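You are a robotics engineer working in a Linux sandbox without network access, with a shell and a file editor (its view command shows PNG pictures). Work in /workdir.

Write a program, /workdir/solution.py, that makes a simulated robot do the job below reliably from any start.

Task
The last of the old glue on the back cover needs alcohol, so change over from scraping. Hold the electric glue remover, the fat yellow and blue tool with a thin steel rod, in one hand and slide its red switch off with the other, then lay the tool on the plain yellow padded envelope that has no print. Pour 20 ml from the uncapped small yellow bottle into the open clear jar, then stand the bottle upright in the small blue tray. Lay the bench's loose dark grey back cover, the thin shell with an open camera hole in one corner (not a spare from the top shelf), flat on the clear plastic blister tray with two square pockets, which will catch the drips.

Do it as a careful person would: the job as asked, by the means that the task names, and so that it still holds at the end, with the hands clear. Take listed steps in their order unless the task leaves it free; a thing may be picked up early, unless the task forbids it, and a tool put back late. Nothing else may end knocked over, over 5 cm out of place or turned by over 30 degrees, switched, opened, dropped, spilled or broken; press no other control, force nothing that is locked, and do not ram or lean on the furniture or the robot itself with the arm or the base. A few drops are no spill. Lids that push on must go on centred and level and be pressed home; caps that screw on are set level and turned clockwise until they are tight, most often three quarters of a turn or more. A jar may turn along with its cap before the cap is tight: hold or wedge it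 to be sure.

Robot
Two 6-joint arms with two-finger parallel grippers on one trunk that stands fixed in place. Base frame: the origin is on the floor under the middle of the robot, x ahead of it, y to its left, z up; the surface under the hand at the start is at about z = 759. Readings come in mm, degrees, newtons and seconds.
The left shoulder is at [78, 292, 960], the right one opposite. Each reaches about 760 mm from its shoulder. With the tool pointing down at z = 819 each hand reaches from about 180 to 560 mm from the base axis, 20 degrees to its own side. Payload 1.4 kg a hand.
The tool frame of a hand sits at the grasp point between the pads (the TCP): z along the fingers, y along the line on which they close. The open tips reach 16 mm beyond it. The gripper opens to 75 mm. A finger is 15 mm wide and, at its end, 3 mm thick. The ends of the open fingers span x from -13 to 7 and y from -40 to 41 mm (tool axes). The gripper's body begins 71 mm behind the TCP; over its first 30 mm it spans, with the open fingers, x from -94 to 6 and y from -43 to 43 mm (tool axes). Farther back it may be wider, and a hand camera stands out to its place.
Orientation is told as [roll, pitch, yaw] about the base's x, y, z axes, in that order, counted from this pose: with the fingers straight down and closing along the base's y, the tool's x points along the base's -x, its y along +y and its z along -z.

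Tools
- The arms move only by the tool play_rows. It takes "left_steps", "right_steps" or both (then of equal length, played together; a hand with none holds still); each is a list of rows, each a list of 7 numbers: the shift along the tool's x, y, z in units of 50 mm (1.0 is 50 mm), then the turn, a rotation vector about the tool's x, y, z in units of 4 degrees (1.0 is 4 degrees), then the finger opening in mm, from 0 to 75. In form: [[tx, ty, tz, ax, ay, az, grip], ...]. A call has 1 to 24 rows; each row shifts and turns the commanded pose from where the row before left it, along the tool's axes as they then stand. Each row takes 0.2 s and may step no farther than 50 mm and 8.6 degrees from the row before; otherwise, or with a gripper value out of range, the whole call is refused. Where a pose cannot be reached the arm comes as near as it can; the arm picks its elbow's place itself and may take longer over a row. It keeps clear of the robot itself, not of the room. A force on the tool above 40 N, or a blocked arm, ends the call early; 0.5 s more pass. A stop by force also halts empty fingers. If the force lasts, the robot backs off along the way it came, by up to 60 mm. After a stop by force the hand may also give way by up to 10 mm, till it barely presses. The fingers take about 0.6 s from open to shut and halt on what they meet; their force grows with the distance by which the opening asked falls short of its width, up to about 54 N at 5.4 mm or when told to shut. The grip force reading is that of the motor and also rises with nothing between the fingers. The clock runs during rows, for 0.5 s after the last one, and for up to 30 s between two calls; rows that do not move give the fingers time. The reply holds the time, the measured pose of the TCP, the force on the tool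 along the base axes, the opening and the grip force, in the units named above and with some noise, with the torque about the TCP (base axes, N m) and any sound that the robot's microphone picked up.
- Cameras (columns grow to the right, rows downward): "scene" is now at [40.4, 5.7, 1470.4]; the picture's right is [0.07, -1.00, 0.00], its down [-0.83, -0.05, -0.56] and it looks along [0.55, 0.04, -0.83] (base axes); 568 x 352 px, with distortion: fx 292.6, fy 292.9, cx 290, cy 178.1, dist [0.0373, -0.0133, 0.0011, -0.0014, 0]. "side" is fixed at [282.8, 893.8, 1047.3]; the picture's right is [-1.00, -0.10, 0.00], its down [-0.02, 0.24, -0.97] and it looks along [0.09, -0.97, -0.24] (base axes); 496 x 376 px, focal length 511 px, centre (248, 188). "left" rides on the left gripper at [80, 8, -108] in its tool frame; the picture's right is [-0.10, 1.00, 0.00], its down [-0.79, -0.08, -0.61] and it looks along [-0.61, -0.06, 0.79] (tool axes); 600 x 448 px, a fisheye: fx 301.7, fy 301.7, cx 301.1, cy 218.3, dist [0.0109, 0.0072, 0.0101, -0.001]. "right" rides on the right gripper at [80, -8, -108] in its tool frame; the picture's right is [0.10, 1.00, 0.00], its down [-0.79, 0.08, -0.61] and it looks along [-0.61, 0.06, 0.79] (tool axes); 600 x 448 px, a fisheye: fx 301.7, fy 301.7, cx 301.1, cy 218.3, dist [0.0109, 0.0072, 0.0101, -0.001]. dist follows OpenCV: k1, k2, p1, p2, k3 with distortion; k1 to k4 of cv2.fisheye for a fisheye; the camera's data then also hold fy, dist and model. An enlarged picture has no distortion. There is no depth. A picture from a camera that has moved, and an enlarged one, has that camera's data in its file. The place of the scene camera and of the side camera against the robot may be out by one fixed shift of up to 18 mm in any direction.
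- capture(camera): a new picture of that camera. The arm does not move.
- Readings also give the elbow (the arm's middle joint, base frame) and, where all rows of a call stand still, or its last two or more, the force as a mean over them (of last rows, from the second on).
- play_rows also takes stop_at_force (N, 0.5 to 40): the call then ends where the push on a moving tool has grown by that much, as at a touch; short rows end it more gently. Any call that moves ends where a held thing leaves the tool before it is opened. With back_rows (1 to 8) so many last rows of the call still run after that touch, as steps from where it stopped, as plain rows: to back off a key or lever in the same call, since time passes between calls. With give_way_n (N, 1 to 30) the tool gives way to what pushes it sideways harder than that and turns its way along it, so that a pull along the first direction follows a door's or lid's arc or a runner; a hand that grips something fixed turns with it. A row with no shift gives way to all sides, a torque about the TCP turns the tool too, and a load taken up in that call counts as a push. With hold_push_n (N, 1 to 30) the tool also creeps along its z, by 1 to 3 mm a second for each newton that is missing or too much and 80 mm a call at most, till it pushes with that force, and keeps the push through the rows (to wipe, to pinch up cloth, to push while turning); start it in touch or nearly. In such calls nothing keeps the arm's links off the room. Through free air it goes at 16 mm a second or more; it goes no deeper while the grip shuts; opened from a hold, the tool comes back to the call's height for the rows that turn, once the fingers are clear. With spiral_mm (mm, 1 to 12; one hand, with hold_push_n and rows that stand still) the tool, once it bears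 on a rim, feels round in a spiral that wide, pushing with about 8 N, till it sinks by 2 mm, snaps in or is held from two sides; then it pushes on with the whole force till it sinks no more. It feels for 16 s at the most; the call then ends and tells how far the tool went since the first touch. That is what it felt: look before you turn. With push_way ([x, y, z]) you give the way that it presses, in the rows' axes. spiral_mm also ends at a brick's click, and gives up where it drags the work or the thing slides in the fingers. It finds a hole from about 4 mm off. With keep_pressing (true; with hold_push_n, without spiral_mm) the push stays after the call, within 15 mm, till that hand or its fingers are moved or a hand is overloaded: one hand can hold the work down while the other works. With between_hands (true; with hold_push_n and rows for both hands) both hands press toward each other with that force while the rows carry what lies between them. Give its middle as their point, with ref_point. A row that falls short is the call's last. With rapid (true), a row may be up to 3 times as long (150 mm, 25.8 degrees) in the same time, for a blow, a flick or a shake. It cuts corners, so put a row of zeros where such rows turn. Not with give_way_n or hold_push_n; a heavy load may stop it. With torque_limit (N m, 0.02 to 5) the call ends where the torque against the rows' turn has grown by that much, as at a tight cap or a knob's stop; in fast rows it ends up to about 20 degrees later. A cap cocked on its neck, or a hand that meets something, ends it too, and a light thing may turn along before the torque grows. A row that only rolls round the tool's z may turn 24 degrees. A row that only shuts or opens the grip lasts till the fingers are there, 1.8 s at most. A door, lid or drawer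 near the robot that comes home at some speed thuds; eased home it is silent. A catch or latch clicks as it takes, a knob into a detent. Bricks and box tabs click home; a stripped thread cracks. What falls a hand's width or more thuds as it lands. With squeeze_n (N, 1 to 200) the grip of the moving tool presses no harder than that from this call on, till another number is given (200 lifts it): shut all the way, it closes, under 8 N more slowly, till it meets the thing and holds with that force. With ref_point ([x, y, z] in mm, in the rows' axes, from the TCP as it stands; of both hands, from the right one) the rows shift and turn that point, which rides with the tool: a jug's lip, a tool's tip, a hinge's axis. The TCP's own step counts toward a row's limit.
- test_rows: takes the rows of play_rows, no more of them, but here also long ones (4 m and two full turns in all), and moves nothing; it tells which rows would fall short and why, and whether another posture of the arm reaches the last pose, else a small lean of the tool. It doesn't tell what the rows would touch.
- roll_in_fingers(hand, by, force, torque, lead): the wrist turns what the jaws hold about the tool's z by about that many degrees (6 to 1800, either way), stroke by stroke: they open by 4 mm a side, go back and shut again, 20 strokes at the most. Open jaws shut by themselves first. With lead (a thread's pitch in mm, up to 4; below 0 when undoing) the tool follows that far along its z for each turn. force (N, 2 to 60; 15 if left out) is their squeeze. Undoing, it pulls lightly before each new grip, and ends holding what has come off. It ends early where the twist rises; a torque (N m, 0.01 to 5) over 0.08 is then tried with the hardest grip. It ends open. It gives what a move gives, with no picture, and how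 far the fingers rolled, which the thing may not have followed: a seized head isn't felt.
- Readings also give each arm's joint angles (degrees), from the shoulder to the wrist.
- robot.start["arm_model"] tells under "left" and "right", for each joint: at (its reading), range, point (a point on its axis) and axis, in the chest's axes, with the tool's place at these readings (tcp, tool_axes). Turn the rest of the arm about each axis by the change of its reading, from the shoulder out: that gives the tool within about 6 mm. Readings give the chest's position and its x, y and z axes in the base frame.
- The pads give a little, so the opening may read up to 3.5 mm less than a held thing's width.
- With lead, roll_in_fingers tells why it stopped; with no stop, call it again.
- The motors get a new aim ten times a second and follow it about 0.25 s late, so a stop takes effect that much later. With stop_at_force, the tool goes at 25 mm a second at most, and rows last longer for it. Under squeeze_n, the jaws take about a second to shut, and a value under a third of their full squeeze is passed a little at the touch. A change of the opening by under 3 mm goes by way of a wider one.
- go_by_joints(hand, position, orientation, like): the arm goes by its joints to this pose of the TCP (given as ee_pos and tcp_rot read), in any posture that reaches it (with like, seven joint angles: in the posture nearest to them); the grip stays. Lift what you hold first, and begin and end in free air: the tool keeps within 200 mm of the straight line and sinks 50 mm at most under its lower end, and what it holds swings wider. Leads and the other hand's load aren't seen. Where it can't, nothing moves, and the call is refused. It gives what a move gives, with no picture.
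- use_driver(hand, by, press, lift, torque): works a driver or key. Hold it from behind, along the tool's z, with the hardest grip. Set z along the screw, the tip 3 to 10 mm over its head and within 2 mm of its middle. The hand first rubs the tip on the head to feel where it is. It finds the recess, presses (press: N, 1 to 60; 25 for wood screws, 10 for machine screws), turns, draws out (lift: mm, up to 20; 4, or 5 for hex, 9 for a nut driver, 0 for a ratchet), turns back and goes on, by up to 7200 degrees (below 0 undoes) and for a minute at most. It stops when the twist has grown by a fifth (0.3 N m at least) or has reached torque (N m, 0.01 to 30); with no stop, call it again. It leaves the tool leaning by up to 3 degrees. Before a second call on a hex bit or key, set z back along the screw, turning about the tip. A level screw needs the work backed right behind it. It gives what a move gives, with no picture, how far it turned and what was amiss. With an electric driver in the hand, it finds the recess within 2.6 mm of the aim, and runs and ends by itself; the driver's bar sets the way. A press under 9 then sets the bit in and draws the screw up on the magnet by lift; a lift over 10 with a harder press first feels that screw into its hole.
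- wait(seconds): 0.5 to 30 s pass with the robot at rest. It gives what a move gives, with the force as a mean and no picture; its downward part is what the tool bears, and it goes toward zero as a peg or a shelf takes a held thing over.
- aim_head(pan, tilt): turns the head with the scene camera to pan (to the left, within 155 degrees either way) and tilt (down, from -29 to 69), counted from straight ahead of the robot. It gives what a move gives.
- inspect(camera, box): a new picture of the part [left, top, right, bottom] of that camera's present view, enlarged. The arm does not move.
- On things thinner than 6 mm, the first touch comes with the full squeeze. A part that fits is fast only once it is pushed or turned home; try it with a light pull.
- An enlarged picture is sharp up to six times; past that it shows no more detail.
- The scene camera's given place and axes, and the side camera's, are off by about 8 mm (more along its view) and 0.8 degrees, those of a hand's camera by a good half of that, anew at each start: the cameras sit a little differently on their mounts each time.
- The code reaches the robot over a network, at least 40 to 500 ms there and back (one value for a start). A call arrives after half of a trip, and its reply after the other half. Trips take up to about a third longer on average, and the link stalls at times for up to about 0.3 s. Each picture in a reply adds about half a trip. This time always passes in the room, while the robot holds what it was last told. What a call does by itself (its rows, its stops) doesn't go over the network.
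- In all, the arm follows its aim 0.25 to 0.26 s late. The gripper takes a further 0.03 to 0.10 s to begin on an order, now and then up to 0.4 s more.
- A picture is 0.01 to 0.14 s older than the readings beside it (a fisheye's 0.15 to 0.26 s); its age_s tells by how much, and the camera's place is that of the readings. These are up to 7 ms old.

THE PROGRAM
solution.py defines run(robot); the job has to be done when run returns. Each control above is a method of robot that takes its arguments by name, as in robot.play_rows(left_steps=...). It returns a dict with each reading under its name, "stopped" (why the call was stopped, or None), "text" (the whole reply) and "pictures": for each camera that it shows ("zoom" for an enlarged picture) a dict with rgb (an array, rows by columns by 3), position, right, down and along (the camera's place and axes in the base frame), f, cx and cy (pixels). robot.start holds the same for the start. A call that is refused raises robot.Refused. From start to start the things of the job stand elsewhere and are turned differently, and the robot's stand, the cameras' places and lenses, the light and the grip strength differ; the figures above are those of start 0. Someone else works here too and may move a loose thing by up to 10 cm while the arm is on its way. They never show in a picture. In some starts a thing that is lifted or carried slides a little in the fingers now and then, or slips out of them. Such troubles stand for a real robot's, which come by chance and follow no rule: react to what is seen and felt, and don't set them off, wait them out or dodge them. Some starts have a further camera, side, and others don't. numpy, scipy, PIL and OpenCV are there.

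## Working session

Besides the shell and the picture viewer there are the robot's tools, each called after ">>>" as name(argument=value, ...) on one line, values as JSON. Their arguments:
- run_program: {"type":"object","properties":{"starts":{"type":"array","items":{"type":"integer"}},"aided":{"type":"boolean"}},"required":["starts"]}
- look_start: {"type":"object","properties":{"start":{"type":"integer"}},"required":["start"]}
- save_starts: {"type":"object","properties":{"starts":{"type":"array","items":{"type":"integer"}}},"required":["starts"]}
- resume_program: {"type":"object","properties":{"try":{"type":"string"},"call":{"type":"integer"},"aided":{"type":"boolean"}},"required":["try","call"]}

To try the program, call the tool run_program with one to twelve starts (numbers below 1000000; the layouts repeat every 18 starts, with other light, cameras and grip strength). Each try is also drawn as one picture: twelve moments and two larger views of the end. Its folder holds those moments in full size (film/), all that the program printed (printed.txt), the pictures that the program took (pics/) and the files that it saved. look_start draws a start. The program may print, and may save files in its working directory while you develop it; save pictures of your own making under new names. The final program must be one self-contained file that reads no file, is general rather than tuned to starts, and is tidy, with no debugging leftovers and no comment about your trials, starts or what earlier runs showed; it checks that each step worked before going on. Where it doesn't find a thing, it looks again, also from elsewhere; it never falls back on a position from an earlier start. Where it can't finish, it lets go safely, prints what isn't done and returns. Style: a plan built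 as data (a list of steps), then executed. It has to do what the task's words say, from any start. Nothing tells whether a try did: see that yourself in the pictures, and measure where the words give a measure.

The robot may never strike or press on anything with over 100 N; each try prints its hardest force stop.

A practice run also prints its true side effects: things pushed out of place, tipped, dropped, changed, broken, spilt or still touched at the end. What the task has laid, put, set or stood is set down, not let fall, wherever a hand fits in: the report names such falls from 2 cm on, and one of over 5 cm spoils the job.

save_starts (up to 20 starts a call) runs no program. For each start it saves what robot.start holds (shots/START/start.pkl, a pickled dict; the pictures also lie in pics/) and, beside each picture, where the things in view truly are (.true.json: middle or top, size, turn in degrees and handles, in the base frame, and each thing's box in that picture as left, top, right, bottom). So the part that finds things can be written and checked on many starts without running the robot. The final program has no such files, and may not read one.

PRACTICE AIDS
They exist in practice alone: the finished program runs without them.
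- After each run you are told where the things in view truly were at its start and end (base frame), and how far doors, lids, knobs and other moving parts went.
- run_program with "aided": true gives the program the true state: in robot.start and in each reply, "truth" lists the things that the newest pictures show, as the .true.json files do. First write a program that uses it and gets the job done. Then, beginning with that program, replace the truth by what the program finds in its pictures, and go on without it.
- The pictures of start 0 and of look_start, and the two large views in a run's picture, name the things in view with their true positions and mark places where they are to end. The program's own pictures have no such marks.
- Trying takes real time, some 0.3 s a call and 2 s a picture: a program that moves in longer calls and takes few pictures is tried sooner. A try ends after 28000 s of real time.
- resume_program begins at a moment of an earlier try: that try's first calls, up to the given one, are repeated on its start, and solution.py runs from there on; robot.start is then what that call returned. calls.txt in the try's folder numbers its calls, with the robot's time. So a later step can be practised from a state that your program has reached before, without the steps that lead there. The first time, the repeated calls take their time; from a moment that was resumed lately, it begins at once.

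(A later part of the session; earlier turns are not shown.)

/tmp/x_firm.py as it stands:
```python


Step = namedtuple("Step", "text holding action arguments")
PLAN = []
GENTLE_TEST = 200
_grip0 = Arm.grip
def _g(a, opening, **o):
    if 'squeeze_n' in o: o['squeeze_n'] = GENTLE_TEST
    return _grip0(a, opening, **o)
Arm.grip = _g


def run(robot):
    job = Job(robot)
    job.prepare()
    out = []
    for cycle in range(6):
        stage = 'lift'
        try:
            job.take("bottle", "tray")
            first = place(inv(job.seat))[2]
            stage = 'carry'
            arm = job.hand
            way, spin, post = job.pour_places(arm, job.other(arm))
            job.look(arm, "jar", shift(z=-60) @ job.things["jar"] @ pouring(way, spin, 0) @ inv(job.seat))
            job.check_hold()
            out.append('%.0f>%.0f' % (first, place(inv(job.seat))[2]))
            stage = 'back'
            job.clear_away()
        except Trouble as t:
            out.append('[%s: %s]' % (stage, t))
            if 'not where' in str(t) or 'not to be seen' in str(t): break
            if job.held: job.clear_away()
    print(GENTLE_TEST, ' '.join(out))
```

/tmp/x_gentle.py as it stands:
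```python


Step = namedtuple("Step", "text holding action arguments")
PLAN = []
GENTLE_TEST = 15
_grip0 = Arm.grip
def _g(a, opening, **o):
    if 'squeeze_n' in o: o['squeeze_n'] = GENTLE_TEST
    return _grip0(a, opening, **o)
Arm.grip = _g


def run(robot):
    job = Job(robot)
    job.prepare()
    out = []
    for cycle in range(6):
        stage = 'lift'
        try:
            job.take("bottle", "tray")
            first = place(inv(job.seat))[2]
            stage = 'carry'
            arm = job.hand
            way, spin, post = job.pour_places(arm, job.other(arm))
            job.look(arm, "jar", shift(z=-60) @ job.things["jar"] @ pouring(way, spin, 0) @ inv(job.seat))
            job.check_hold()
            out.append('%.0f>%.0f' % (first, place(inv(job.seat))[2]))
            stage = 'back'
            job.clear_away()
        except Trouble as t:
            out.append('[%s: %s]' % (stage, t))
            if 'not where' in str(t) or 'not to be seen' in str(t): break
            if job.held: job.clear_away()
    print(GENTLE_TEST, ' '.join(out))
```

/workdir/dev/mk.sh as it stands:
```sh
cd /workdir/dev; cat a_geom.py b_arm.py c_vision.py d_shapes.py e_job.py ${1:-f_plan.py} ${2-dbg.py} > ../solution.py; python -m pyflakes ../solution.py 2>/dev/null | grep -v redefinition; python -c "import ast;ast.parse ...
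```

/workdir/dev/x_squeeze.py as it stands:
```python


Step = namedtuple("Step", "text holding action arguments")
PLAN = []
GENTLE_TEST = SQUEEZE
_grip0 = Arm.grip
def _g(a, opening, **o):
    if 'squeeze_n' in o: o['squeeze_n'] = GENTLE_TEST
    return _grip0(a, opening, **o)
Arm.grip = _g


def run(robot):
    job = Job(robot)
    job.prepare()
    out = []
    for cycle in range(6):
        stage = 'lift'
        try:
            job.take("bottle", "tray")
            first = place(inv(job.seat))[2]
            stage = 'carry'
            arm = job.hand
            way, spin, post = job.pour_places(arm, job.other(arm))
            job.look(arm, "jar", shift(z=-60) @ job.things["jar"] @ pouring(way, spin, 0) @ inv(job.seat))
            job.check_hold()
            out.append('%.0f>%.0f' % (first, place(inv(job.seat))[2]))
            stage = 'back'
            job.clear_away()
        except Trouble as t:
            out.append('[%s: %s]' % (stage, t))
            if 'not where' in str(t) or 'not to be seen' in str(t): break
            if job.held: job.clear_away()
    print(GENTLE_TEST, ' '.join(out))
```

>>> run_program(starts=[9,42,77,97,103,111,129,137])

```text
start 9: the program crashed; ended at 0 s after 0 calls; force stops 0; side effects: none; picture: runs/042_start9/film.png
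truly, at the start (base frame, mm): electric glue remover middle [683.0, 78.0, 772.0], turned -38.0 degrees; wide padded envelope middle [460.0, 213.0, 761.0], turned -100.0 degrees; yellow needle bottle middle [502.0, -18.0, 806.0], turned 50.0 degrees; alcohol jar middle [445.0, 62.0, 791.0], turned 2.0 degrees; screw tray middle [408.0, -36.0, 765.0], turned -106.0 degrees; phone back cover middle [414.0, -352.0, 760.0], turned -43.0 degrees; two-pocket blister tray middle [579.0, -328.0, 761.0], turned -6.0 degrees; jar lid middle [600.0, 450.0, 765.0], turned -90.0 degrees; needle cap middle [600.0, 350.0, 783.0], turned -90.0 degrees
truly, at the end (base frame, mm): electric glue remover middle [683.0, 78.0, 772.0], turned -38.0 degrees; wide padded envelope middle [460.0, 213.0, 761.0], turned -100.0 degrees; yellow needle bottle middle [502.0, -18.0, 806.0], turned 50.0 degrees; alcohol jar middle [445.0, 62.0, 791.0], turned 2.0 degrees; screw tray middle [408.0, -36.0, 765.0], turned -106.0 degrees; phone back cover middle [414.0, -352.0, 760.0], turned -43.0 degrees; two-pocket blister tray middle [579.0, -328.0, 761.0], turned -6.0 degrees; jar lid middle [600.0, 450.0, 765.0], turned -90.0 degrees; needle cap middle [600.0, 350.0, 783.0], turned -90.0 degrees
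Traceback (most recent call last):
  File "solution.py", line 1371, in <module>
    for _n in('take','approach','lay','switch_off','pour','survey','check_hold','look','park','meter','sweep','roll_back','clear_away','prepare'):_wrap(_n)
                                                                                                                                                  ~~~~~^^^^
  File "solution.py", line 1359, in _wrap
    f=getattr(Job,n)
AttributeError: type object 'Job' has no attribute 'clear_away'

start 42: the program crashed; ended at 0 s after 0 calls; force stops 0; side effects: none; picture: runs/042_start42/film.png
truly, at the start (base frame, mm): electric glue remover middle [533.0, 229.0, 772.0], turned -38.0 degrees; glue remover switch middle [532.0, 229.0, 787.0], slid to 6.0 (shut 0.0, open 6.0); wide padded envelope middle [271.0, 395.0, 761.0], turned 140.0 degrees; yellow needle bottle middle [411.0, 56.0, 806.0], turned -106.0 degrees; alcohol jar middle [381.0, 168.0, 791.0], turned -165.0 degrees; screw tray middle [276.0, 153.0, 765.0], turned 55.0 degrees; phone back cover middle [264.0, -231.0, 760.0], turned -29.0 degrees; two-pocket blister tray middle [405.0, -169.0, 763.0], turned 166.0 degrees; charging cable middle [535.0, -299.0, 764.0]; clamping rubber band middle [645.0, -245.0, 766.0]; rubber-banded phone middle [645.0, -245.0, 766.0], turned -24.0 degrees; replacement screen middle [608.0, -157.0, 761.0], turned -29.0 degrees; glue tube cap middle [680.0, -380.0, 773.0], turned -90.0 degrees; charging board middle [602.0, -45.0, 761.0], turned -94.0 degrees; needle cap middle [450.0, 500.0, 783.0], turned -90.0 degrees; charging plug middle [546.0, 1.0, 767.0], turned -9.0 degrees
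truly, at the end (base frame, mm): electric glue remover middle [533.0, 229.0, 772.0], turned -38.0 degrees; glue remover switch middle [532.0, 229.0, 787.0], slid to 6.0 (shut 0.0, open 6.0); wide padded envelope middle [271.0, 395.0, 761.0], turned 140.0 degrees; yellow needle bottle middle [411.0, 56.0, 806.0], turned -106.0 degrees; alcohol jar middle [381.0, 168.0, 791.0], turned -165.0 degrees; screw tray middle [276.0, 153.0, 765.0], turned 55.0 degrees; phone back cover middle [264.0, -231.0, 760.0], turned -29.0 degrees; two-pocket blister tray middle [405.0, -169.0, 763.0], turned 166.0 degrees; charging cable middle [535.0, -299.0, 764.0]; clamping rubber band middle [645.0, -245.0, 766.0]; rubber-banded phone middle [645.0, -245.0, 766.0], turned -24.0 degrees; replacement screen middle [608.0, -157.0, 761.0], turned -29.0 degrees; glue tube cap middle [680.0, -380.0, 773.0], turned -90.0 degrees; charging board middle [602.0, -45.0, 761.0], turned -94.0 degrees; needle cap middle [450.0, 500.0, 783.0], turned -90.0 degrees; charging plug middle [546.0, 1.0, 767.0], turned -9.0 degrees
truly, parts that move: glue remover switch slides from 0 (shut) to 6 (open) mm: 6 at the start, 6 to 6 on the way, 6 at the end
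Traceback (most recent call last):
  File "solution.py", line 1371, in <module>
    for _n in('take','approach','lay','switch_off','pour','survey','check_hold','look','park','meter','sweep','roll_back','clear_away','prepare'):_wrap(_n)
                                                                                                                                                  ~~~~~^^^^
  File "solution.py", line 1359, in _wrap
    f=getattr(Job,n)
AttributeError: type object 'Job' has no attribute 'clear_away'

start 77: the program crashed; ended at 0 s after 0 calls; force stops 0; side effects: none; picture: runs/042_start77/film.png
truly, at the start (base frame, mm): electric glue remover middle [533.0, 179.0, 772.0], turned -38.0 degrees; glue remover switch middle [532.0, 179.0, 787.0], slid to 6.0 (shut 0.0, open 6.0); wide padded envelope middle [410.0, 338.0, 761.0], turned -59.0 degrees; yellow needle bottle middle [325.0, -120.0, 806.0], turned -22.0 degrees; alcohol jar middle [389.0, -3.0, 791.0], turned 6.0 degrees; screw tray middle [281.0, 7.0, 765.0], turned 104.0 degrees; phone back cover middle [256.0, -235.0, 760.0], turned 169.0 degrees; two-pocket blister tray middle [400.0, -277.0, 761.0], turned 168.0 degrees; charging cable middle [535.0, -351.0, 762.0]; replacement screen middle [608.0, -207.0, 761.0], turned -29.0 degrees; clamping rubber band middle [645.0, -295.0, 766.0]; rubber-banded phone middle [645.0, -295.0, 766.0], turned -24.0 degrees; charging board middle [602.0, -95.0, 761.0], turned -94.0 degrees; charging plug middle [546.0, -49.0, 767.0], turned -9.0 degrees; glue tube cap middle [680.0, -430.0, 773.0], turned -90.0 degrees; glue tube middle [690.0, -167.0, 772.0], turned -66.0 degrees
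truly, at the end (base frame, mm): electric glue remover middle [533.0, 179.0, 772.0], turned -38.0 degrees; glue remover switch middle [532.0, 179.0, 787.0], slid to 6.0 (shut 0.0, open 6.0); wide padded envelope middle [410.0, 338.0, 761.0], turned -59.0 degrees; yellow needle bottle middle [325.0, -120.0, 806.0], turned -22.0 degrees; alcohol jar middle [389.0, -3.0, 791.0], turned 6.0 degrees; screw tray middle [281.0, 7.0, 765.0], turned 104.0 degrees; phone back cover middle [256.0, -235.0, 760.0], turned 169.0 degrees; two-pocket blister tray middle [400.0, -277.0, 761.0], turned 168.0 degrees; charging cable middle [535.0, -351.0, 762.0]; replacement screen middle [608.0, -207.0, 761.0], turned -29.0 degrees; clamping rubber band middle [645.0, -295.0, 766.0]; rubber-banded phone middle [645.0, -295.0, 766.0], turned -24.0 degrees; charging board middle [602.0, -95.0, 761.0], turned -94.0 degrees; charging plug middle [546.0, -49.0, 767.0], turned -9.0 degrees; glue tube cap middle [680.0, -430.0, 773.0], turned -90.0 degrees; glue tube middle [690.0, -167.0, 772.0], turned -66.0 degrees
truly, parts that move: glue remover switch slides from 0 (shut) to 6 (open) mm: 6 at the start, 6 to 6 on the way, 6 at the end
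Traceback (most recent call last):
  File "solution.py", line 1371, in <module>
    for _n in('take','approach','lay','switch_off','pour','survey','check_hold','look','park','meter','sweep','roll_back','clear_away','prepare'):_wrap(_n)
                                                                                                                                                  ~~~~~^^^^
  File "solution.py", line 1359, in _wrap
    f=getattr(Job,n)
AttributeError: type object 'Job' has no attribute 'clear_away'

start 97: the program crashed; ended at 0 s after 0 calls; force stops 0; side effects: none; picture: runs/042_start97/film.png
truly, at the start (base frame, mm): electric glue remover middle [633.0, 229.0, 772.0], turned -38.0 degrees; wide padded envelope middle [422.0, 407.0, 761.0], turned -51.0 degrees; yellow needle bottle middle [352.0, 24.0, 806.0], turned -68.0 degrees; alcohol jar middle [516.0, 210.0, 791.0], turned -64.0 degrees; screw tray middle [362.0, 143.0, 765.0], turned 140.0 degrees; phone back cover middle [350.0, -132.0, 760.0], turned -75.0 degrees; two-pocket blister tray middle [503.0, -211.0, 761.0], turned -8.0 degrees; charging cable middle [635.0, -301.0, 762.0]; replacement screen middle [708.0, -157.0, 761.0], turned -29.0 degrees; clamping rubber band middle [745.0, -245.0, 766.0]; rubber-banded phone middle [745.0, -245.0, 766.0], turned -24.0 degrees; glue tube cap middle [780.0, -380.0, 773.0], turned -90.0 degrees; charging plug middle [646.0, 1.0, 767.0], turned -9.0 degrees; charging board middle [702.0, -45.0, 761.0], turned -94.0 degrees; needle cap middle [550.0, 500.0, 783.0], turned -90.0 degrees; SIM card middle [712.0, -20.0, 762.0], turned -82.0 degrees
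truly, at the end (base frame, mm): electric glue remover middle [633.0, 229.0, 772.0], turned -38.0 degrees; wide padded envelope middle [422.0, 407.0, 761.0], turned -51.0 degrees; yellow needle bottle middle [352.0, 24.0, 806.0], turned -68.0 degrees; alcohol jar middle [516.0, 210.0, 791.0], turned -64.0 degrees; screw tray middle [362.0, 143.0, 765.0], turned 140.0 degrees; phone back cover middle [350.0, -132.0, 760.0], turned -75.0 degrees; two-pocket blister tray middle [503.0, -211.0, 761.0], turned -8.0 degrees; charging cable middle [635.0, -301.0, 762.0]; replacement screen middle [708.0, -157.0, 761.0], turned -29.0 degrees; clamping rubber band middle [745.0, -245.0, 766.0]; rubber-banded phone middle [745.0, -245.0, 766.0], turned -24.0 degrees; glue tube cap middle [780.0, -380.0, 773.0], turned -90.0 degrees; charging plug middle [646.0, 1.0, 767.0], turned -9.0 degrees; charging board middle [702.0, -45.0, 761.0], turned -94.0 degrees; needle cap middle [550.0, 500.0, 783.0], turned -90.0 degrees; SIM card middle [712.0, -20.0, 762.0], turned -82.0 degrees
Traceback (most recent call last):
  File "solution.py", line 1371, in <module>
    for _n in('take','approach','lay','switch_off','pour','survey','check_hold','look','park','meter','sweep','roll_back','clear_away','prepare'):_wrap(_n)
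                                                                                                                                                  ~~~~~^^^^
  File "solution.py", line 1359, in _wrap
    f=getattr(Job,n)
AttributeError: type object 'Job' has no attribute 'clear_away'

start 103: the program crashed; ended at 0 s after 0 calls; force stops 0; side effects: none; picture: runs/042_start103/film.png
truly, at the start (base frame, mm): electric glue remover middle [583.0, 229.0, 772.0], turned -38.0 degrees; glue remover switch middle [582.0, 229.0, 787.0], slid to 6.0 (shut 0.0, open 6.0); wide padded envelope middle [318.0, 362.0, 761.0], turned 176.0 degrees; yellow needle bottle middle [400.0, -7.0, 806.0], turned 149.0 degrees; alcohol jar middle [477.0, 115.0, 791.0], turned 137.0 degrees; screw tray middle [271.0, 155.0, 765.0], turned -2.0 degrees; phone back cover middle [298.0, -119.0, 760.0], turned 103.0 degrees; two-pocket blister tray middle [470.0, -223.0, 761.0], turned -159.0 degrees; charging cable middle [587.0, -303.0, 763.0]; replacement screen middle [658.0, -157.0, 761.0], turned -29.0 degrees; clamping rubber band middle [695.0, -245.0, 766.0]; rubber-banded phone middle [695.0, -245.0, 766.0], turned -24.0 degrees; glue tube cap middle [730.0, -380.0, 773.0], turned -90.0 degrees; charging board middle [652.0, -45.0, 761.0], turned -94.0 degrees; charging plug middle [596.0, 1.0, 767.0], turned -9.0 degrees; needle cap middle [500.0, 500.0, 783.0], turned -90.0 degrees
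truly, at the end (base frame, mm): electric glue remover middle [583.0, 229.0, 772.0], turned -38.0 degrees; glue remover switch middle [582.0, 229.0, 787.0], slid to 6.0 (shut 0.0, open 6.0); wide padded envelope middle [318.0, 362.0, 761.0], turned 176.0 degrees; yellow needle bottle middle [400.0, -7.0, 806.0], turned 149.0 degrees; alcohol jar middle [477.0, 115.0, 791.0], turned 137.0 degrees; screw tray middle [271.0, 155.0, 765.0], turned -2.0 degrees; phone back cover middle [298.0, -119.0, 760.0], turned 103.0 degrees; two-pocket blister tray middle [470.0, -223.0, 761.0], turned -159.0 degrees; charging cable middle [587.0, -303.0, 763.0]; replacement screen middle [658.0, -157.0, 761.0], turned -29.0 degrees; clamping rubber band middle [695.0, -245.0, 766.0]; rubber-banded phone middle [695.0, -245.0, 766.0], turned -24.0 degrees; glue tube cap middle [730.0, -380.0, 773.0], turned -90.0 degrees; charging board middle [652.0, -45.0, 761.0], turned -94.0 degrees; charging plug middle [596.0, 1.0, 767.0], turned -9.0 degrees; needle cap middle [500.0, 500.0, 783.0], turned -90.0 degrees
truly, parts that move: glue remover switch slides from 0 (shut) to 6 (open) mm: 6 at the start, 6 to 6 on the way, 6 at the end
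Traceback (most recent call last):
  File "solution.py", line 1371, in <module>
    for _n in('take','approach','lay','switch_off','pour','survey','check_hold','look','park','meter','sweep','roll_back','clear_away','prepare'):_wrap(_n)
                                                                                                                                                  ~~~~~^^^^
  File "solution.py", line 1359, in _wrap
    f=getattr(Job,n)
AttributeError: type object 'Job' has no attribute 'clear_away'

start 111: the program crashed; ended at 0 s after 0 calls; force stops 0; side effects: none; picture: runs/042_start111/film.png
truly, at the start (base frame, mm): electric glue remover middle [583.0, 179.0, 772.0], turned -38.0 degrees; glue remover switch middle [582.0, 179.0, 787.0], slid to 6.0 (shut 0.0, open 6.0); wide padded envelope middle [347.0, 313.0, 761.0], turned 78.0 degrees; yellow needle bottle middle [428.0, -133.0, 806.0], turned 128.0 degrees; alcohol jar middle [360.0, 147.0, 791.0], turned 82.0 degrees; screw tray middle [389.0, 3.0, 765.0], turned -169.0 degrees; phone back cover middle [303.0, -103.0, 760.0], turned 72.0 degrees; two-pocket blister tray middle [478.0, -288.0, 761.0], turned -91.0 degrees; charging cable middle [586.0, -347.0, 763.0]; replacement screen middle [658.0, -207.0, 761.0], turned -29.0 degrees; clamping rubber band middle [695.0, -295.0, 766.0]; rubber-banded phone middle [695.0, -295.0, 766.0], turned -24.0 degrees; charging plug middle [596.0, -49.0, 767.0], turned -9.0 degrees; charging board middle [652.0, -95.0, 761.0], turned -94.0 degrees; glue tube cap middle [730.0, -430.0, 773.0], turned -90.0 degrees; needle cap middle [500.0, 450.0, 783.0], turned -90.0 degrees
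truly, at the end (base frame, mm): electric glue remover middle [583.0, 179.0, 772.0], turned -38.0 degrees; glue remover switch middle [582.0, 179.0, 787.0], slid to 6.0 (shut 0.0, open 6.0); wide padded envelope middle [347.0, 313.0, 761.0], turned 78.0 degrees; yellow needle bottle middle [428.0, -133.0, 806.0], turned 128.0 degrees; alcohol jar middle [360.0, 147.0, 791.0], turned 82.0 degrees; screw tray middle [389.0, 3.0, 765.0], turned -169.0 degrees; phone back cover middle [303.0, -103.0, 760.0], turned 72.0 degrees; two-pocket blister tray middle [478.0, -288.0, 761.0], turned -91.0 degrees; charging cable middle [586.0, -347.0, 763.0]; replacement screen middle [658.0, -207.0, 761.0], turned -29.0 degrees; clamping rubber band middle [695.0, -295.0, 766.0]; rubber-banded phone middle [695.0, -295.0, 766.0], turned -24.0 degrees; charging plug middle [596.0, -49.0, 767.0], turned -9.0 degrees; charging board middle [652.0, -95.0, 761.0], turned -94.0 degrees; glue tube cap middle [730.0, -430.0, 773.0], turned -90.0 degrees; needle cap middle [500.0, 450.0, 783.0], turned -90.0 degrees
truly, parts that move: glue remover switch slides from 0 (shut) to 6 (open) mm: 6 at the start, 6 to 6 on the way, 6 at the end
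Traceback (most recent call last):
  File "solution.py", line 1371, in <module>
    for _n in('take','approach','lay','switch_off','pour','survey','check_hold','look','park','meter','sweep','roll_back','clear_away','prepare'):_wrap(_n)
                                                                                                                                                  ~~~~~^^^^
  File "solution.py", line 1359, in _wrap
    f=getattr(Job,n)
AttributeError: type object 'Job' has no attribute 'clear_away'

start 129: the program crashed; ended at 0 s after 0 calls; force stops 0; side effects: none; picture: runs/042_start129/film.png
truly, at the start (base frame, mm): electric glue remover middle [583.0, 179.0, 772.0], turned -38.0 degrees; glue remover switch middle [582.0, 179.0, 787.0], slid to 6.0 (shut 0.0, open 6.0); wide padded envelope middle [347.0, 313.0, 761.0], turned 78.0 degrees; yellow needle bottle middle [428.0, -133.0, 806.0], turned 128.0 degrees; alcohol jar middle [360.0, 147.0, 791.0], turned 82.0 degrees; screw tray middle [389.0, 3.0, 765.0], turned -169.0 degrees; phone back cover middle [303.0, -103.0, 760.0], turned 72.0 degrees; two-pocket blister tray middle [478.0, -288.0, 761.0], turned -91.0 degrees; charging cable middle [586.0, -347.0, 763.0]; replacement screen middle [658.0, -207.0, 761.0], turned -29.0 degrees; clamping rubber band middle [695.0, -295.0, 766.0]; rubber-banded phone middle [695.0, -295.0, 766.0], turned -24.0 degrees; charging plug middle [596.0, -49.0, 767.0], turned -9.0 degrees; charging board middle [652.0, -95.0, 761.0], turned -94.0 degrees; glue tube cap middle [730.0, -430.0, 773.0], turned -90.0 degrees; glue tube middle [740.0, -167.0, 772.0], turned -66.0 degrees
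truly, at the end (base frame, mm): electric glue remover middle [583.0, 179.0, 772.0], turned -38.0 degrees; glue remover switch middle [582.0, 179.0, 787.0], slid to 6.0 (shut 0.0, open 6.0); wide padded envelope middle [347.0, 313.0, 761.0], turned 78.0 degrees; yellow needle bottle middle [428.0, -133.0, 806.0], turned 128.0 degrees; alcohol jar middle [360.0, 147.0, 791.0], turned 82.0 degrees; screw tray middle [389.0, 3.0, 765.0], turned -169.0 degrees; phone back cover middle [303.0, -103.0, 760.0], turned 72.0 degrees; two-pocket blister tray middle [478.0, -288.0, 761.0], turned -91.0 degrees; charging cable middle [586.0, -347.0, 763.0]; replacement screen middle [658.0, -207.0, 761.0], turned -29.0 degrees; clamping rubber band middle [695.0, -295.0, 766.0]; rubber-banded phone middle [695.0, -295.0, 766.0], turned -24.0 degrees; charging plug middle [596.0, -49.0, 767.0], turned -9.0 degrees; charging board middle [652.0, -95.0, 761.0], turned -94.0 degrees; glue tube cap middle [730.0, -430.0, 773.0], turned -90.0 degrees; glue tube middle [740.0, -167.0, 772.0], turned -66.0 degrees
truly, parts that move: glue remover switch slides from 0 (shut) to 6 (open) mm: 6 at the start, 6 to 6 on the way, 6 at the end
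Traceback (most recent call last):
  File "solution.py", line 1371, in <module>
    for _n in('take','approach','lay','switch_off','pour','survey','check_hold','look','park','meter','sweep','roll_back','clear_away','prepare'):_wrap(_n)
                                                                                                                                                  ~~~~~^^^^
  File "solution.py", line 1359, in _wrap
    f=getattr(Job,n)
AttributeError: type object 'Job' has no attribute 'clear_away'

start 137: the program crashed; ended at 0 s after 0 calls; force stops 0; side effects: none; picture: runs/042_start137/film.png
truly, at the start (base frame, mm): electric glue remover middle [533.0, 179.0, 772.0], turned -38.0 degrees; glue remover switch middle [532.0, 179.0, 787.0], slid to 6.0 (shut 0.0, open 6.0); wide padded envelope middle [317.0, 347.0, 761.0], turned -63.0 degrees; yellow needle bottle middle [362.0, 11.0, 806.0], turned -30.0 degrees; alcohol jar middle [326.0, 113.0, 791.0], turned 67.0 degrees; screw tray middle [263.0, -18.0, 765.0], turned 91.0 degrees; phone back cover middle [230.0, -274.0, 760.0], turned 7.0 degrees; two-pocket blister tray middle [403.0, -266.0, 761.0], turned -8.0 degrees; charging cable middle [535.0, -351.0, 762.0]; replacement screen middle [608.0, -207.0, 761.0], turned -29.0 degrees; clamping rubber band middle [645.0, -295.0, 766.0]; rubber-banded phone middle [645.0, -295.0, 766.0], turned -24.0 degrees; charging plug middle [546.0, -49.0, 767.0], turned -9.0 degrees; glue tube cap middle [680.0, -430.0, 773.0], turned -90.0 degrees; glue tube middle [690.0, -167.0, 772.0], turned -66.0 degrees; SIM tray middle [641.0, -66.0, 763.0], turned -103.0 degrees
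truly, at the end (base frame, mm): electric glue remover middle [533.0, 179.0, 772.0], turned -38.0 degrees; glue remover switch middle [532.0, 179.0, 787.0], slid to 6.0 (shut 0.0, open 6.0); wide padded envelope middle [317.0, 347.0, 761.0], turned -63.0 degrees; yellow needle bottle middle [362.0, 11.0, 806.0], turned -30.0 degrees; alcohol jar middle [326.0, 113.0, 791.0], turned 67.0 degrees; screw tray middle [263.0, -18.0, 765.0], turned 91.0 degrees; phone back cover middle [230.0, -274.0, 760.0], turned 7.0 degrees; two-pocket blister tray middle [403.0, -266.0, 761.0], turned -8.0 degrees; charging cable middle [535.0, -351.0, 762.0]; replacement screen middle [608.0, -207.0, 761.0], turned -29.0 degrees; clamping rubber band middle [645.0, -295.0, 766.0]; rubber-banded phone middle [645.0, -295.0, 766.0], turned -24.0 degrees; charging plug middle [546.0, -49.0, 767.0], turned -9.0 degrees; glue tube cap middle [680.0, -430.0, 773.0], turned -90.0 degrees; glue tube middle [690.0, -167.0, 772.0], turned -66.0 degrees; SIM tray middle [641.0, -66.0, 763.0], turned -103.0 degrees
truly, parts that move: glue remover switch slides from 0 (shut) to 6 (open) mm: 6 at the start, 6 to 6 on the way, 6 at the end
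Traceback (most recent call last):
  File "solution.py", line 1371, in <module>
    for _n in('take','approach','lay','switch_off','pour','survey','check_hold','look','park','meter','sweep','roll_back','clear_away','prepare'):_wrap(_n)
                                                                                                                                                  ~~~~~^^^^
  File "solution.py", line 1359, in _wrap
    f=getattr(Job,n)
AttributeError: type object 'Job' has no attribute 'clear_away'
```

```bash
cd /workdir/dev; sed -i '/^Step = /d;/^PLAN = \[\]/d' x_squeeze.py; (cat f_plan.py; sed 's/= SQUEEZE/= 200/' x_squeeze.py) > /tmp/x_firm.py; (cat f_plan.py; sed 's/= SQUEEZE/= 15/' x_squeeze.py) > /tmp/x_gentle.py; grep -q run_path mk.sh || echo "cd /tmp; python -c \"import runpy;runpy.run_path('/workdir/solution.py')['run'];print('loads')\"" >> mk.sh; sh mk.sh /tmp/x_firm.py dbg.py
```

```text
loads
```

>>> run_program(starts=[42,97,103,111,129,137])

```text
start 42: the program ran to its end; ended at 403 s after 247 calls; force stops 0; side effects: none; picture: runs/043_start42/film.png
truly, at the start (base frame, mm): electric glue remover middle [533.0, 229.0, 772.0], turned -38.0 degrees; glue remover switch middle [532.0, 229.0, 787.0], slid to 6.0 (shut 0.0, open 6.0); wide padded envelope middle [271.0, 395.0, 761.0], turned 140.0 degrees; yellow needle bottle middle [411.0, 56.0, 806.0], turned -106.0 degrees; alcohol jar middle [381.0, 168.0, 791.0], turned -165.0 degrees; screw tray middle [276.0, 153.0, 765.0], turned 55.0 degrees; phone back cover middle [264.0, -231.0, 760.0], turned -29.0 degrees; two-pocket blister tray middle [405.0, -169.0, 763.0], turned 166.0 degrees; charging cable middle [535.0, -299.0, 764.0];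 clamping rubber band middle [645.0, -245.0, 766.0]; rubber-banded phone middle [645.0, -245.0, 766.0], turned -24.0 degrees; replacement screen middle [608.0, -157.0, 761.0], turned -29.0 degrees; glue tube cap middle [680.0, -380.0, 773.0], turned -90.0 degrees; charging board middle [602.0, -45.0, 761.0], turned -94.0 degrees; needle cap middle [450.0, 500.0, 783.0], turned -90.0 degrees; charging plug middle [546.0, 1.0, 767.0], turned -9.0 degrees
truly, at the end (base frame, mm): electric glue remover middle [533.0, 229.0, 772.0], turned -38.0 degrees; wide padded envelope middle [271.0, 395.0, 761.0], turned 140.0 degrees; yellow needle bottle middle [406.0, 32.0, 806.0], turned -100.0 degrees; alcohol jar middle [380.0, 168.0, 791.0], turned -166.0 degrees; screw tray middle [276.0, 153.0, 765.0], turned 55.0 degrees; phone back cover middle [264.0, -231.0, 760.0], turned -29.0 degrees; two-pocket blister tray middle [405.0, -169.0, 763.0], turned 166.0 degrees; needle cap middle [450.0, 500.0, 783.0], turned -90.0 degrees; jar lid middle [450.0, 600.0, 765.0], turned -90.0 degrees; charging cable middle [535.0, -299.0, 764.0]; microfibre cloth middle [598.0, -655.0, 761.0]
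truly, parts that move: glue remover switch slides from 0 (shut) to 6 (open) mm: 6 at the start, 6 to 6 on the way, 6 at the end; glue remover rod turns from 0 (shut) to 360 (open) degrees: 301057 at the start, 301057 to 2.20071e+06 on the way, 2.20071e+06 at the end; screwdriver swivel turns from 0 (shut) to 360 (open) degrees: 0 at the start, 0 to 0 on the way, 0 at the end; charging port slides from 0 (shut) to 0 (open) mm: 0 at the start, 0 to 0 on the way, 0 at the end
200 51>52 51>53 59>59 52>52 51>51 46>46

start 97: the program ran to its end; ended at 340 s after 237 calls; force stops 0; side effects: none; picture: runs/043_start97/film.png
truly, at the start (base frame, mm): electric glue remover middle [633.0, 229.0, 772.0], turned -38.0 degrees; wide padded envelope middle [422.0, 407.0, 761.0], turned -51.0 degrees; yellow needle bottle middle [352.0, 24.0, 806.0], turned -68.0 degrees; alcohol jar middle [516.0, 210.0, 791.0], turned -64.0 degrees; screw tray middle [362.0, 143.0, 765.0], turned 140.0 degrees; phone back cover middle [350.0, -132.0, 760.0], turned -75.0 degrees; two-pocket blister tray middle [503.0, -211.0, 761.0], turned -8.0 degrees; charging cable middle [635.0, -301.0, 762.0]; replacement screen middle [708.0, -157.0, 761.0], turned -29.0 degrees; clamping rubber band middle [745.0, -245.0, 766.0]; rubber-banded phone middle [745.0, -245.0, 766.0], turned -24.0 degrees; glue tube cap middle [780.0, -380.0, 773.0], turned -90.0 degrees; charging plug middle [646.0, 1.0, 767.0], turned -9.0 degrees; charging board middle [702.0, -45.0, 761.0], turned -94.0 degrees; needle cap middle [550.0, 500.0, 783.0], turned -90.0 degrees; SIM card middle [712.0, -20.0, 762.0], turned -82.0 degrees
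truly, at the end (base frame, mm): electric glue remover middle [633.0, 229.0, 772.0], turned -38.0 degrees; wide padded envelope middle [422.0, 407.0, 761.0], turned -51.0 degrees; yellow needle bottle middle [366.0, 56.0, 806.0], turned 26.0 degrees; alcohol jar middle [516.0, 210.0, 791.0], turned -64.0 degrees; screw tray middle [362.0, 143.0, 765.0], turned 140.0 degrees; phone back cover middle [350.0, -132.0, 760.0], turned -75.0 degrees; two-pocket blister tray middle [503.0, -211.0, 761.0], turned -8.0 degrees; needle cap middle [550.0, 500.0, 783.0], turned -90.0 degrees; jar lid middle [550.0, 600.0, 765.0], turned -90.0 degrees
truly, parts that move: glue remover switch slides from 0 (shut) to 6 (open) mm: 6 at the start, 6 to 6 on the way, 6 at the end; glue remover rod turns from 0 (shut) to 360 (open) degrees: 261696 at the start, 261696 to 1.84165e+06 on the way, 1.84165e+06 at the end; screwdriver swivel turns from 0 (shut) to 360 (open) degrees: 0 at the start, 0 to 0 on the way, 0 at the end
200 50>50 51>51 51>52 52>52 49>51 51>51

start 103: the program ran to its end; ended at 421 s after 257 calls; force stops 0; side effects: none; picture: runs/043_start103/film.png
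truly, at the start (base frame, mm): electric glue remover middle [583.0, 229.0, 772.0], turned -38.0 degrees; glue remover switch middle [582.0, 229.0, 787.0], slid to 6.0 (shut 0.0, open 6.0); wide padded envelope middle [318.0, 362.0, 761.0], turned 176.0 degrees; yellow needle bottle middle [400.0, -7.0, 806.0], turned 149.0 degrees; alcohol jar middle [477.0, 115.0, 791.0], turned 137.0 degrees; screw tray middle [271.0, 155.0, 765.0], turned -2.0 degrees; phone back cover middle [298.0, -119.0, 760.0], turned 103.0 degrees; two-pocket blister tray middle [470.0, -223.0, 761.0], turned -159.0 degrees; charging cable middle [587.0, -303.0, 763.0]; replacement screen middle [658.0, -157.0, 761.0], turned -29.0 degrees; clamping rubber band middle [695.0, -245.0, 766.0]; rubber-banded phone middle [695.0, -245.0, 766.0], turned -24.0 degrees; glue tube cap middle [730.0, -380.0, 773.0], turned -90.0 degrees; charging board middle [652.0, -45.0, 761.0], turned -94.0 degrees; charging plug middle [596.0, 1.0, 767.0], turned -9.0 degrees; needle cap middle [500.0, 500.0, 783.0], turned -90.0 degrees
truly, at the end (base frame, mm): electric glue remover middle [583.0, 229.0, 772.0], turned -38.0 degrees; wide padded envelope middle [318.0, 362.0, 761.0], turned 176.0 degrees; yellow needle bottle middle [415.0, -14.0, 806.0], turned -126.0 degrees; alcohol jar middle [477.0, 115.0, 791.0], turned 137.0 degrees; screw tray middle [271.0, 155.0, 765.0], turned -2.0 degrees; phone back cover middle [298.0, -119.0, 760.0], turned 103.0 degrees; two-pocket blister tray middle [470.0, -223.0, 761.0], turned -159.0 degrees; needle cap middle [500.0, 500.0, 783.0], turned -90.0 degrees; jar lid middle [500.0, 600.0, 765.0], turned -90.0 degrees; charging cable middle [587.0,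 -303.0, 763.0]
truly, parts that move: glue remover switch slides from 0 (shut) to 6 (open) mm: 6 at the start, 6 to 6 on the way, 6 at the end; glue remover rod turns from 0 (shut) to 360 (open) degrees: 275499 at the start, 275499 to 2.29345e+06 on the way, 2.29345e+06 at the end; screwdriver swivel turns from 0 (shut) to 360 (open) degrees: 0 at the start, 0 to 0 on the way, 0 at the end; charging port slides from 0 (shut) to 0 (open) mm: -0 at the start, -0 to -0 on the way, -0 at the end
200 50>50 53>53 50>53 51>51 56>56 51>51

start 111: the program ran to its end; ended at 398 s after 251 calls; force stops 0; side effects: none; picture: runs/043_start111/film.png
truly, at the start (base frame, mm): electric glue remover middle [583.0, 179.0, 772.0], turned -38.0 degrees; glue remover switch middle [582.0, 179.0, 787.0], slid to 6.0 (shut 0.0, open 6.0); wide padded envelope middle [347.0, 313.0, 761.0], turned 78.0 degrees; yellow needle bottle middle [428.0, -133.0, 806.0], turned 128.0 degrees; alcohol jar middle [360.0, 147.0, 791.0], turned 82.0 degrees; screw tray middle [389.0, 3.0, 765.0], turned -169.0 degrees; phone back cover middle [303.0, -103.0, 760.0], turned 72.0 degrees; two-pocket blister tray middle [478.0, -288.0, 761.0], turned -91.0 degrees; charging cable middle [586.0, -347.0, 763.0]; replacement screen middle [658.0, -207.0, 761.0], turned -29.0 degrees; clamping rubber band middle [695.0, -295.0, 766.0]; rubber-banded phone middle [695.0, -295.0, 766.0], turned -24.0 degrees; charging plug middle [596.0, -49.0, 767.0], turned -9.0 degrees; charging board middle [652.0, -95.0, 761.0], turned -94.0 degrees; glue tube cap middle [730.0, -430.0, 773.0], turned -90.0 degrees; needle cap middle [500.0, 450.0, 783.0], turned -90.0 degrees
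truly, at the end (base frame, mm): electric glue remover middle [583.0, 179.0, 772.0], turned -38.0 degrees; wide padded envelope middle [347.0, 313.0, 761.0], turned 78.0 degrees; yellow needle bottle middle [437.0, -135.0, 806.0], turned -40.0 degrees; alcohol jar middle [360.0, 147.0, 791.0], turned 82.0 degrees; screw tray middle [389.0, 3.0, 765.0], turned -169.0 degrees; phone back cover middle [303.0, -103.0, 760.0], turned 72.0 degrees; two-pocket blister tray middle [478.0, -288.0, 761.0], turned -91.0 degrees; needle cap middle [500.0, 450.0, 783.0], turned -90.0 degrees; jar lid middle [500.0, 550.0, 765.0], turned -90.0 degrees; charging cable middle [586.0, -347.0, 763.0]
truly, parts that move: glue remover switch slides from 0 (shut) to 6 (open) mm: 6 at the start, 6 to 6 on the way, 6 at the end; glue remover rod turns from 0 (shut) to 360 (open) degrees: 384363 at the start, 384363 to 2.07238e+06 on the way, 2.07238e+06 at the end; screwdriver swivel turns from 0 (shut) to 360 (open) degrees: 0 at the start, 0 to 0 on the way, 0 at the end
200 50>50 51>55 51>52 52>58 52>52 52>52

start 129: the program ran to its end; ended at 468 s after 255 calls; force stops 0; side effects: none; picture: runs/043_start129/film.png
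truly, at the start (base frame, mm): electric glue remover middle [583.0, 179.0, 772.0], turned -38.0 degrees; glue remover switch middle [582.0, 179.0, 787.0], slid to 6.0 (shut 0.0, open 6.0); wide padded envelope middle [347.0, 313.0, 761.0], turned 78.0 degrees; yellow needle bottle middle [428.0, -133.0, 806.0], turned 128.0 degrees; alcohol jar middle [360.0, 147.0, 791.0], turned 82.0 degrees; screw tray middle [389.0, 3.0, 765.0], turned -169.0 degrees; phone back cover middle [303.0, -103.0, 760.0], turned 72.0 degrees; two-pocket blister tray middle [478.0, -288.0, 761.0], turned -91.0 degrees; charging cable middle [586.0, -347.0, 763.0]; replacement screen middle [658.0, -207.0, 761.0], turned -29.0 degrees; clamping rubber band middle [695.0, -295.0, 766.0]; rubber-banded phone middle [695.0, -295.0, 766.0], turned -24.0 degrees; charging plug middle [596.0, -49.0, 767.0], turned -9.0 degrees; charging board middle [652.0, -95.0, 761.0], turned -94.0 degrees; glue tube cap middle [730.0, -430.0, 773.0], turned -90.0 degrees; glue tube middle [740.0, -167.0, 772.0], turned -66.0 degrees
truly, at the end (base frame, mm): electric glue remover middle [583.0, 179.0, 772.0], turned -38.0 degrees; glue remover switch middle [582.0, 179.0, 787.0], slid to 6.0 (shut 0.0, open 6.0); wide padded envelope middle [347.0, 313.0, 761.0], turned 78.0 degrees; yellow needle bottle middle [443.0, -134.0, 806.0], turned 104.0 degrees; alcohol jar middle [360.0, 147.0, 791.0], turned 82.0 degrees; screw tray middle [389.0, 3.0, 765.0], turned -169.0 degrees; phone back cover middle [303.0, -103.0, 760.0], turned 72.0 degrees; two-pocket blister tray middle [478.0, -288.0, 761.0], turned -91.0 degrees; needle cap middle [500.0, 450.0, 783.0], turned -90.0 degrees; jar lid middle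 [500.0, 550.0, 765.0], turned -90.0 degrees; charging cable middle [586.0, -347.0, 763.0]
truly, parts that move: glue remover switch slides from 0 (shut) to 6 (open) mm: 6 at the start, 6 to 6 on the way, 6 at the end; glue remover rod turns from 0 (shut) to 360 (open) degrees: 478022 at the start, 478022 to 2.41509e+06 on the way, 2.41509e+06 at the end; screwdriver swivel turns from 0 (shut) to 360 (open) degrees: 0 at the start, 0 to 0 on the way, 0 at the end
200 52>52 50>50 57>57 51>50 52>52 51>51

start 137: the program ran to its end; ended at 312 s after 237 calls; force stops 0; side effects: none; picture: runs/043_start137/film.png
truly, at the start (base frame, mm): electric glue remover middle [533.0, 179.0, 772.0], turned -38.0 degrees; glue remover switch middle [532.0, 179.0, 787.0], slid to 6.0 (shut 0.0, open 6.0); wide padded envelope middle [317.0, 347.0, 761.0], turned -63.0 degrees; yellow needle bottle middle [362.0, 11.0, 806.0], turned -30.0 degrees; alcohol jar middle [326.0, 113.0, 791.0], turned 67.0 degrees; screw tray middle [263.0, -18.0, 765.0], turned 91.0 degrees; phone back cover middle [230.0, -274.0, 760.0], turned 7.0 degrees; two-pocket blister tray middle [403.0, -266.0, 761.0], turned -8.0 degrees; charging cable middle [535.0, -351.0, 762.0]; replacement screen middle [608.0, -207.0, 761.0], turned -29.0 degrees; clamping rubber band middle [645.0, -295.0, 766.0]; rubber-banded phone middle [645.0, -295.0, 766.0], turned -24.0 degrees; charging plug middle [546.0, -49.0, 767.0], turned -9.0 degrees; glue tube cap middle [680.0, -430.0, 773.0], turned -90.0 degrees; glue tube middle [690.0, -167.0, 772.0], turned -66.0 degrees; SIM tray middle [641.0, -66.0, 763.0], turned -103.0 degrees
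truly, at the end (base frame, mm): electric glue remover middle [533.0, 179.0, 772.0], turned -38.0 degrees; wide padded envelope middle [317.0, 347.0, 761.0], turned -63.0 degrees; yellow needle bottle middle [343.0, 26.0, 806.0], turned -113.0 degrees; alcohol jar middle [325.0, 114.0, 791.0], turned 67.0 degrees; screw tray middle [263.0, -18.0, 765.0], turned 91.0 degrees; phone back cover middle [230.0, -274.0, 760.0], turned 7.0 degrees; two-pocket blister tray middle [403.0, -266.0, 761.0], turned -8.0 degrees; needle cap middle [450.0, 450.0, 783.0], turned -90.0 degrees; jar lid middle [450.0, 550.0, 765.0], turned -90.0 degrees; charging cable middle [535.0, -351.0, 762.0]; solder reel middle [622.0, 600.0, 771.0], turned -90.0 degrees
truly, parts that move: glue remover switch slides from 0 (shut) to 6 (open) mm: 6 at the start, 6 to 6 on the way, 6 at the end; glue remover rod turns from 0 (shut) to 360 (open) degrees: 278842 at the start, 278842 to 1.70718e+06 on the way, 1.70718e+06 at the end; screwdriver swivel turns from 0 (shut) to 360 (open) degrees: 0 at the start, 0 to 0 on the way, 0 at the end
200 49>49 49>49 50>50 48>48 51>51 49>49
```

```bash
cd /workdir/dev; sh mk.sh /tmp/x_gentle.py dbg.py; grep -n "^GENTLE_TEST" ../solution.py
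```

```text
loads
1342:GENTLE_TEST = 15
```

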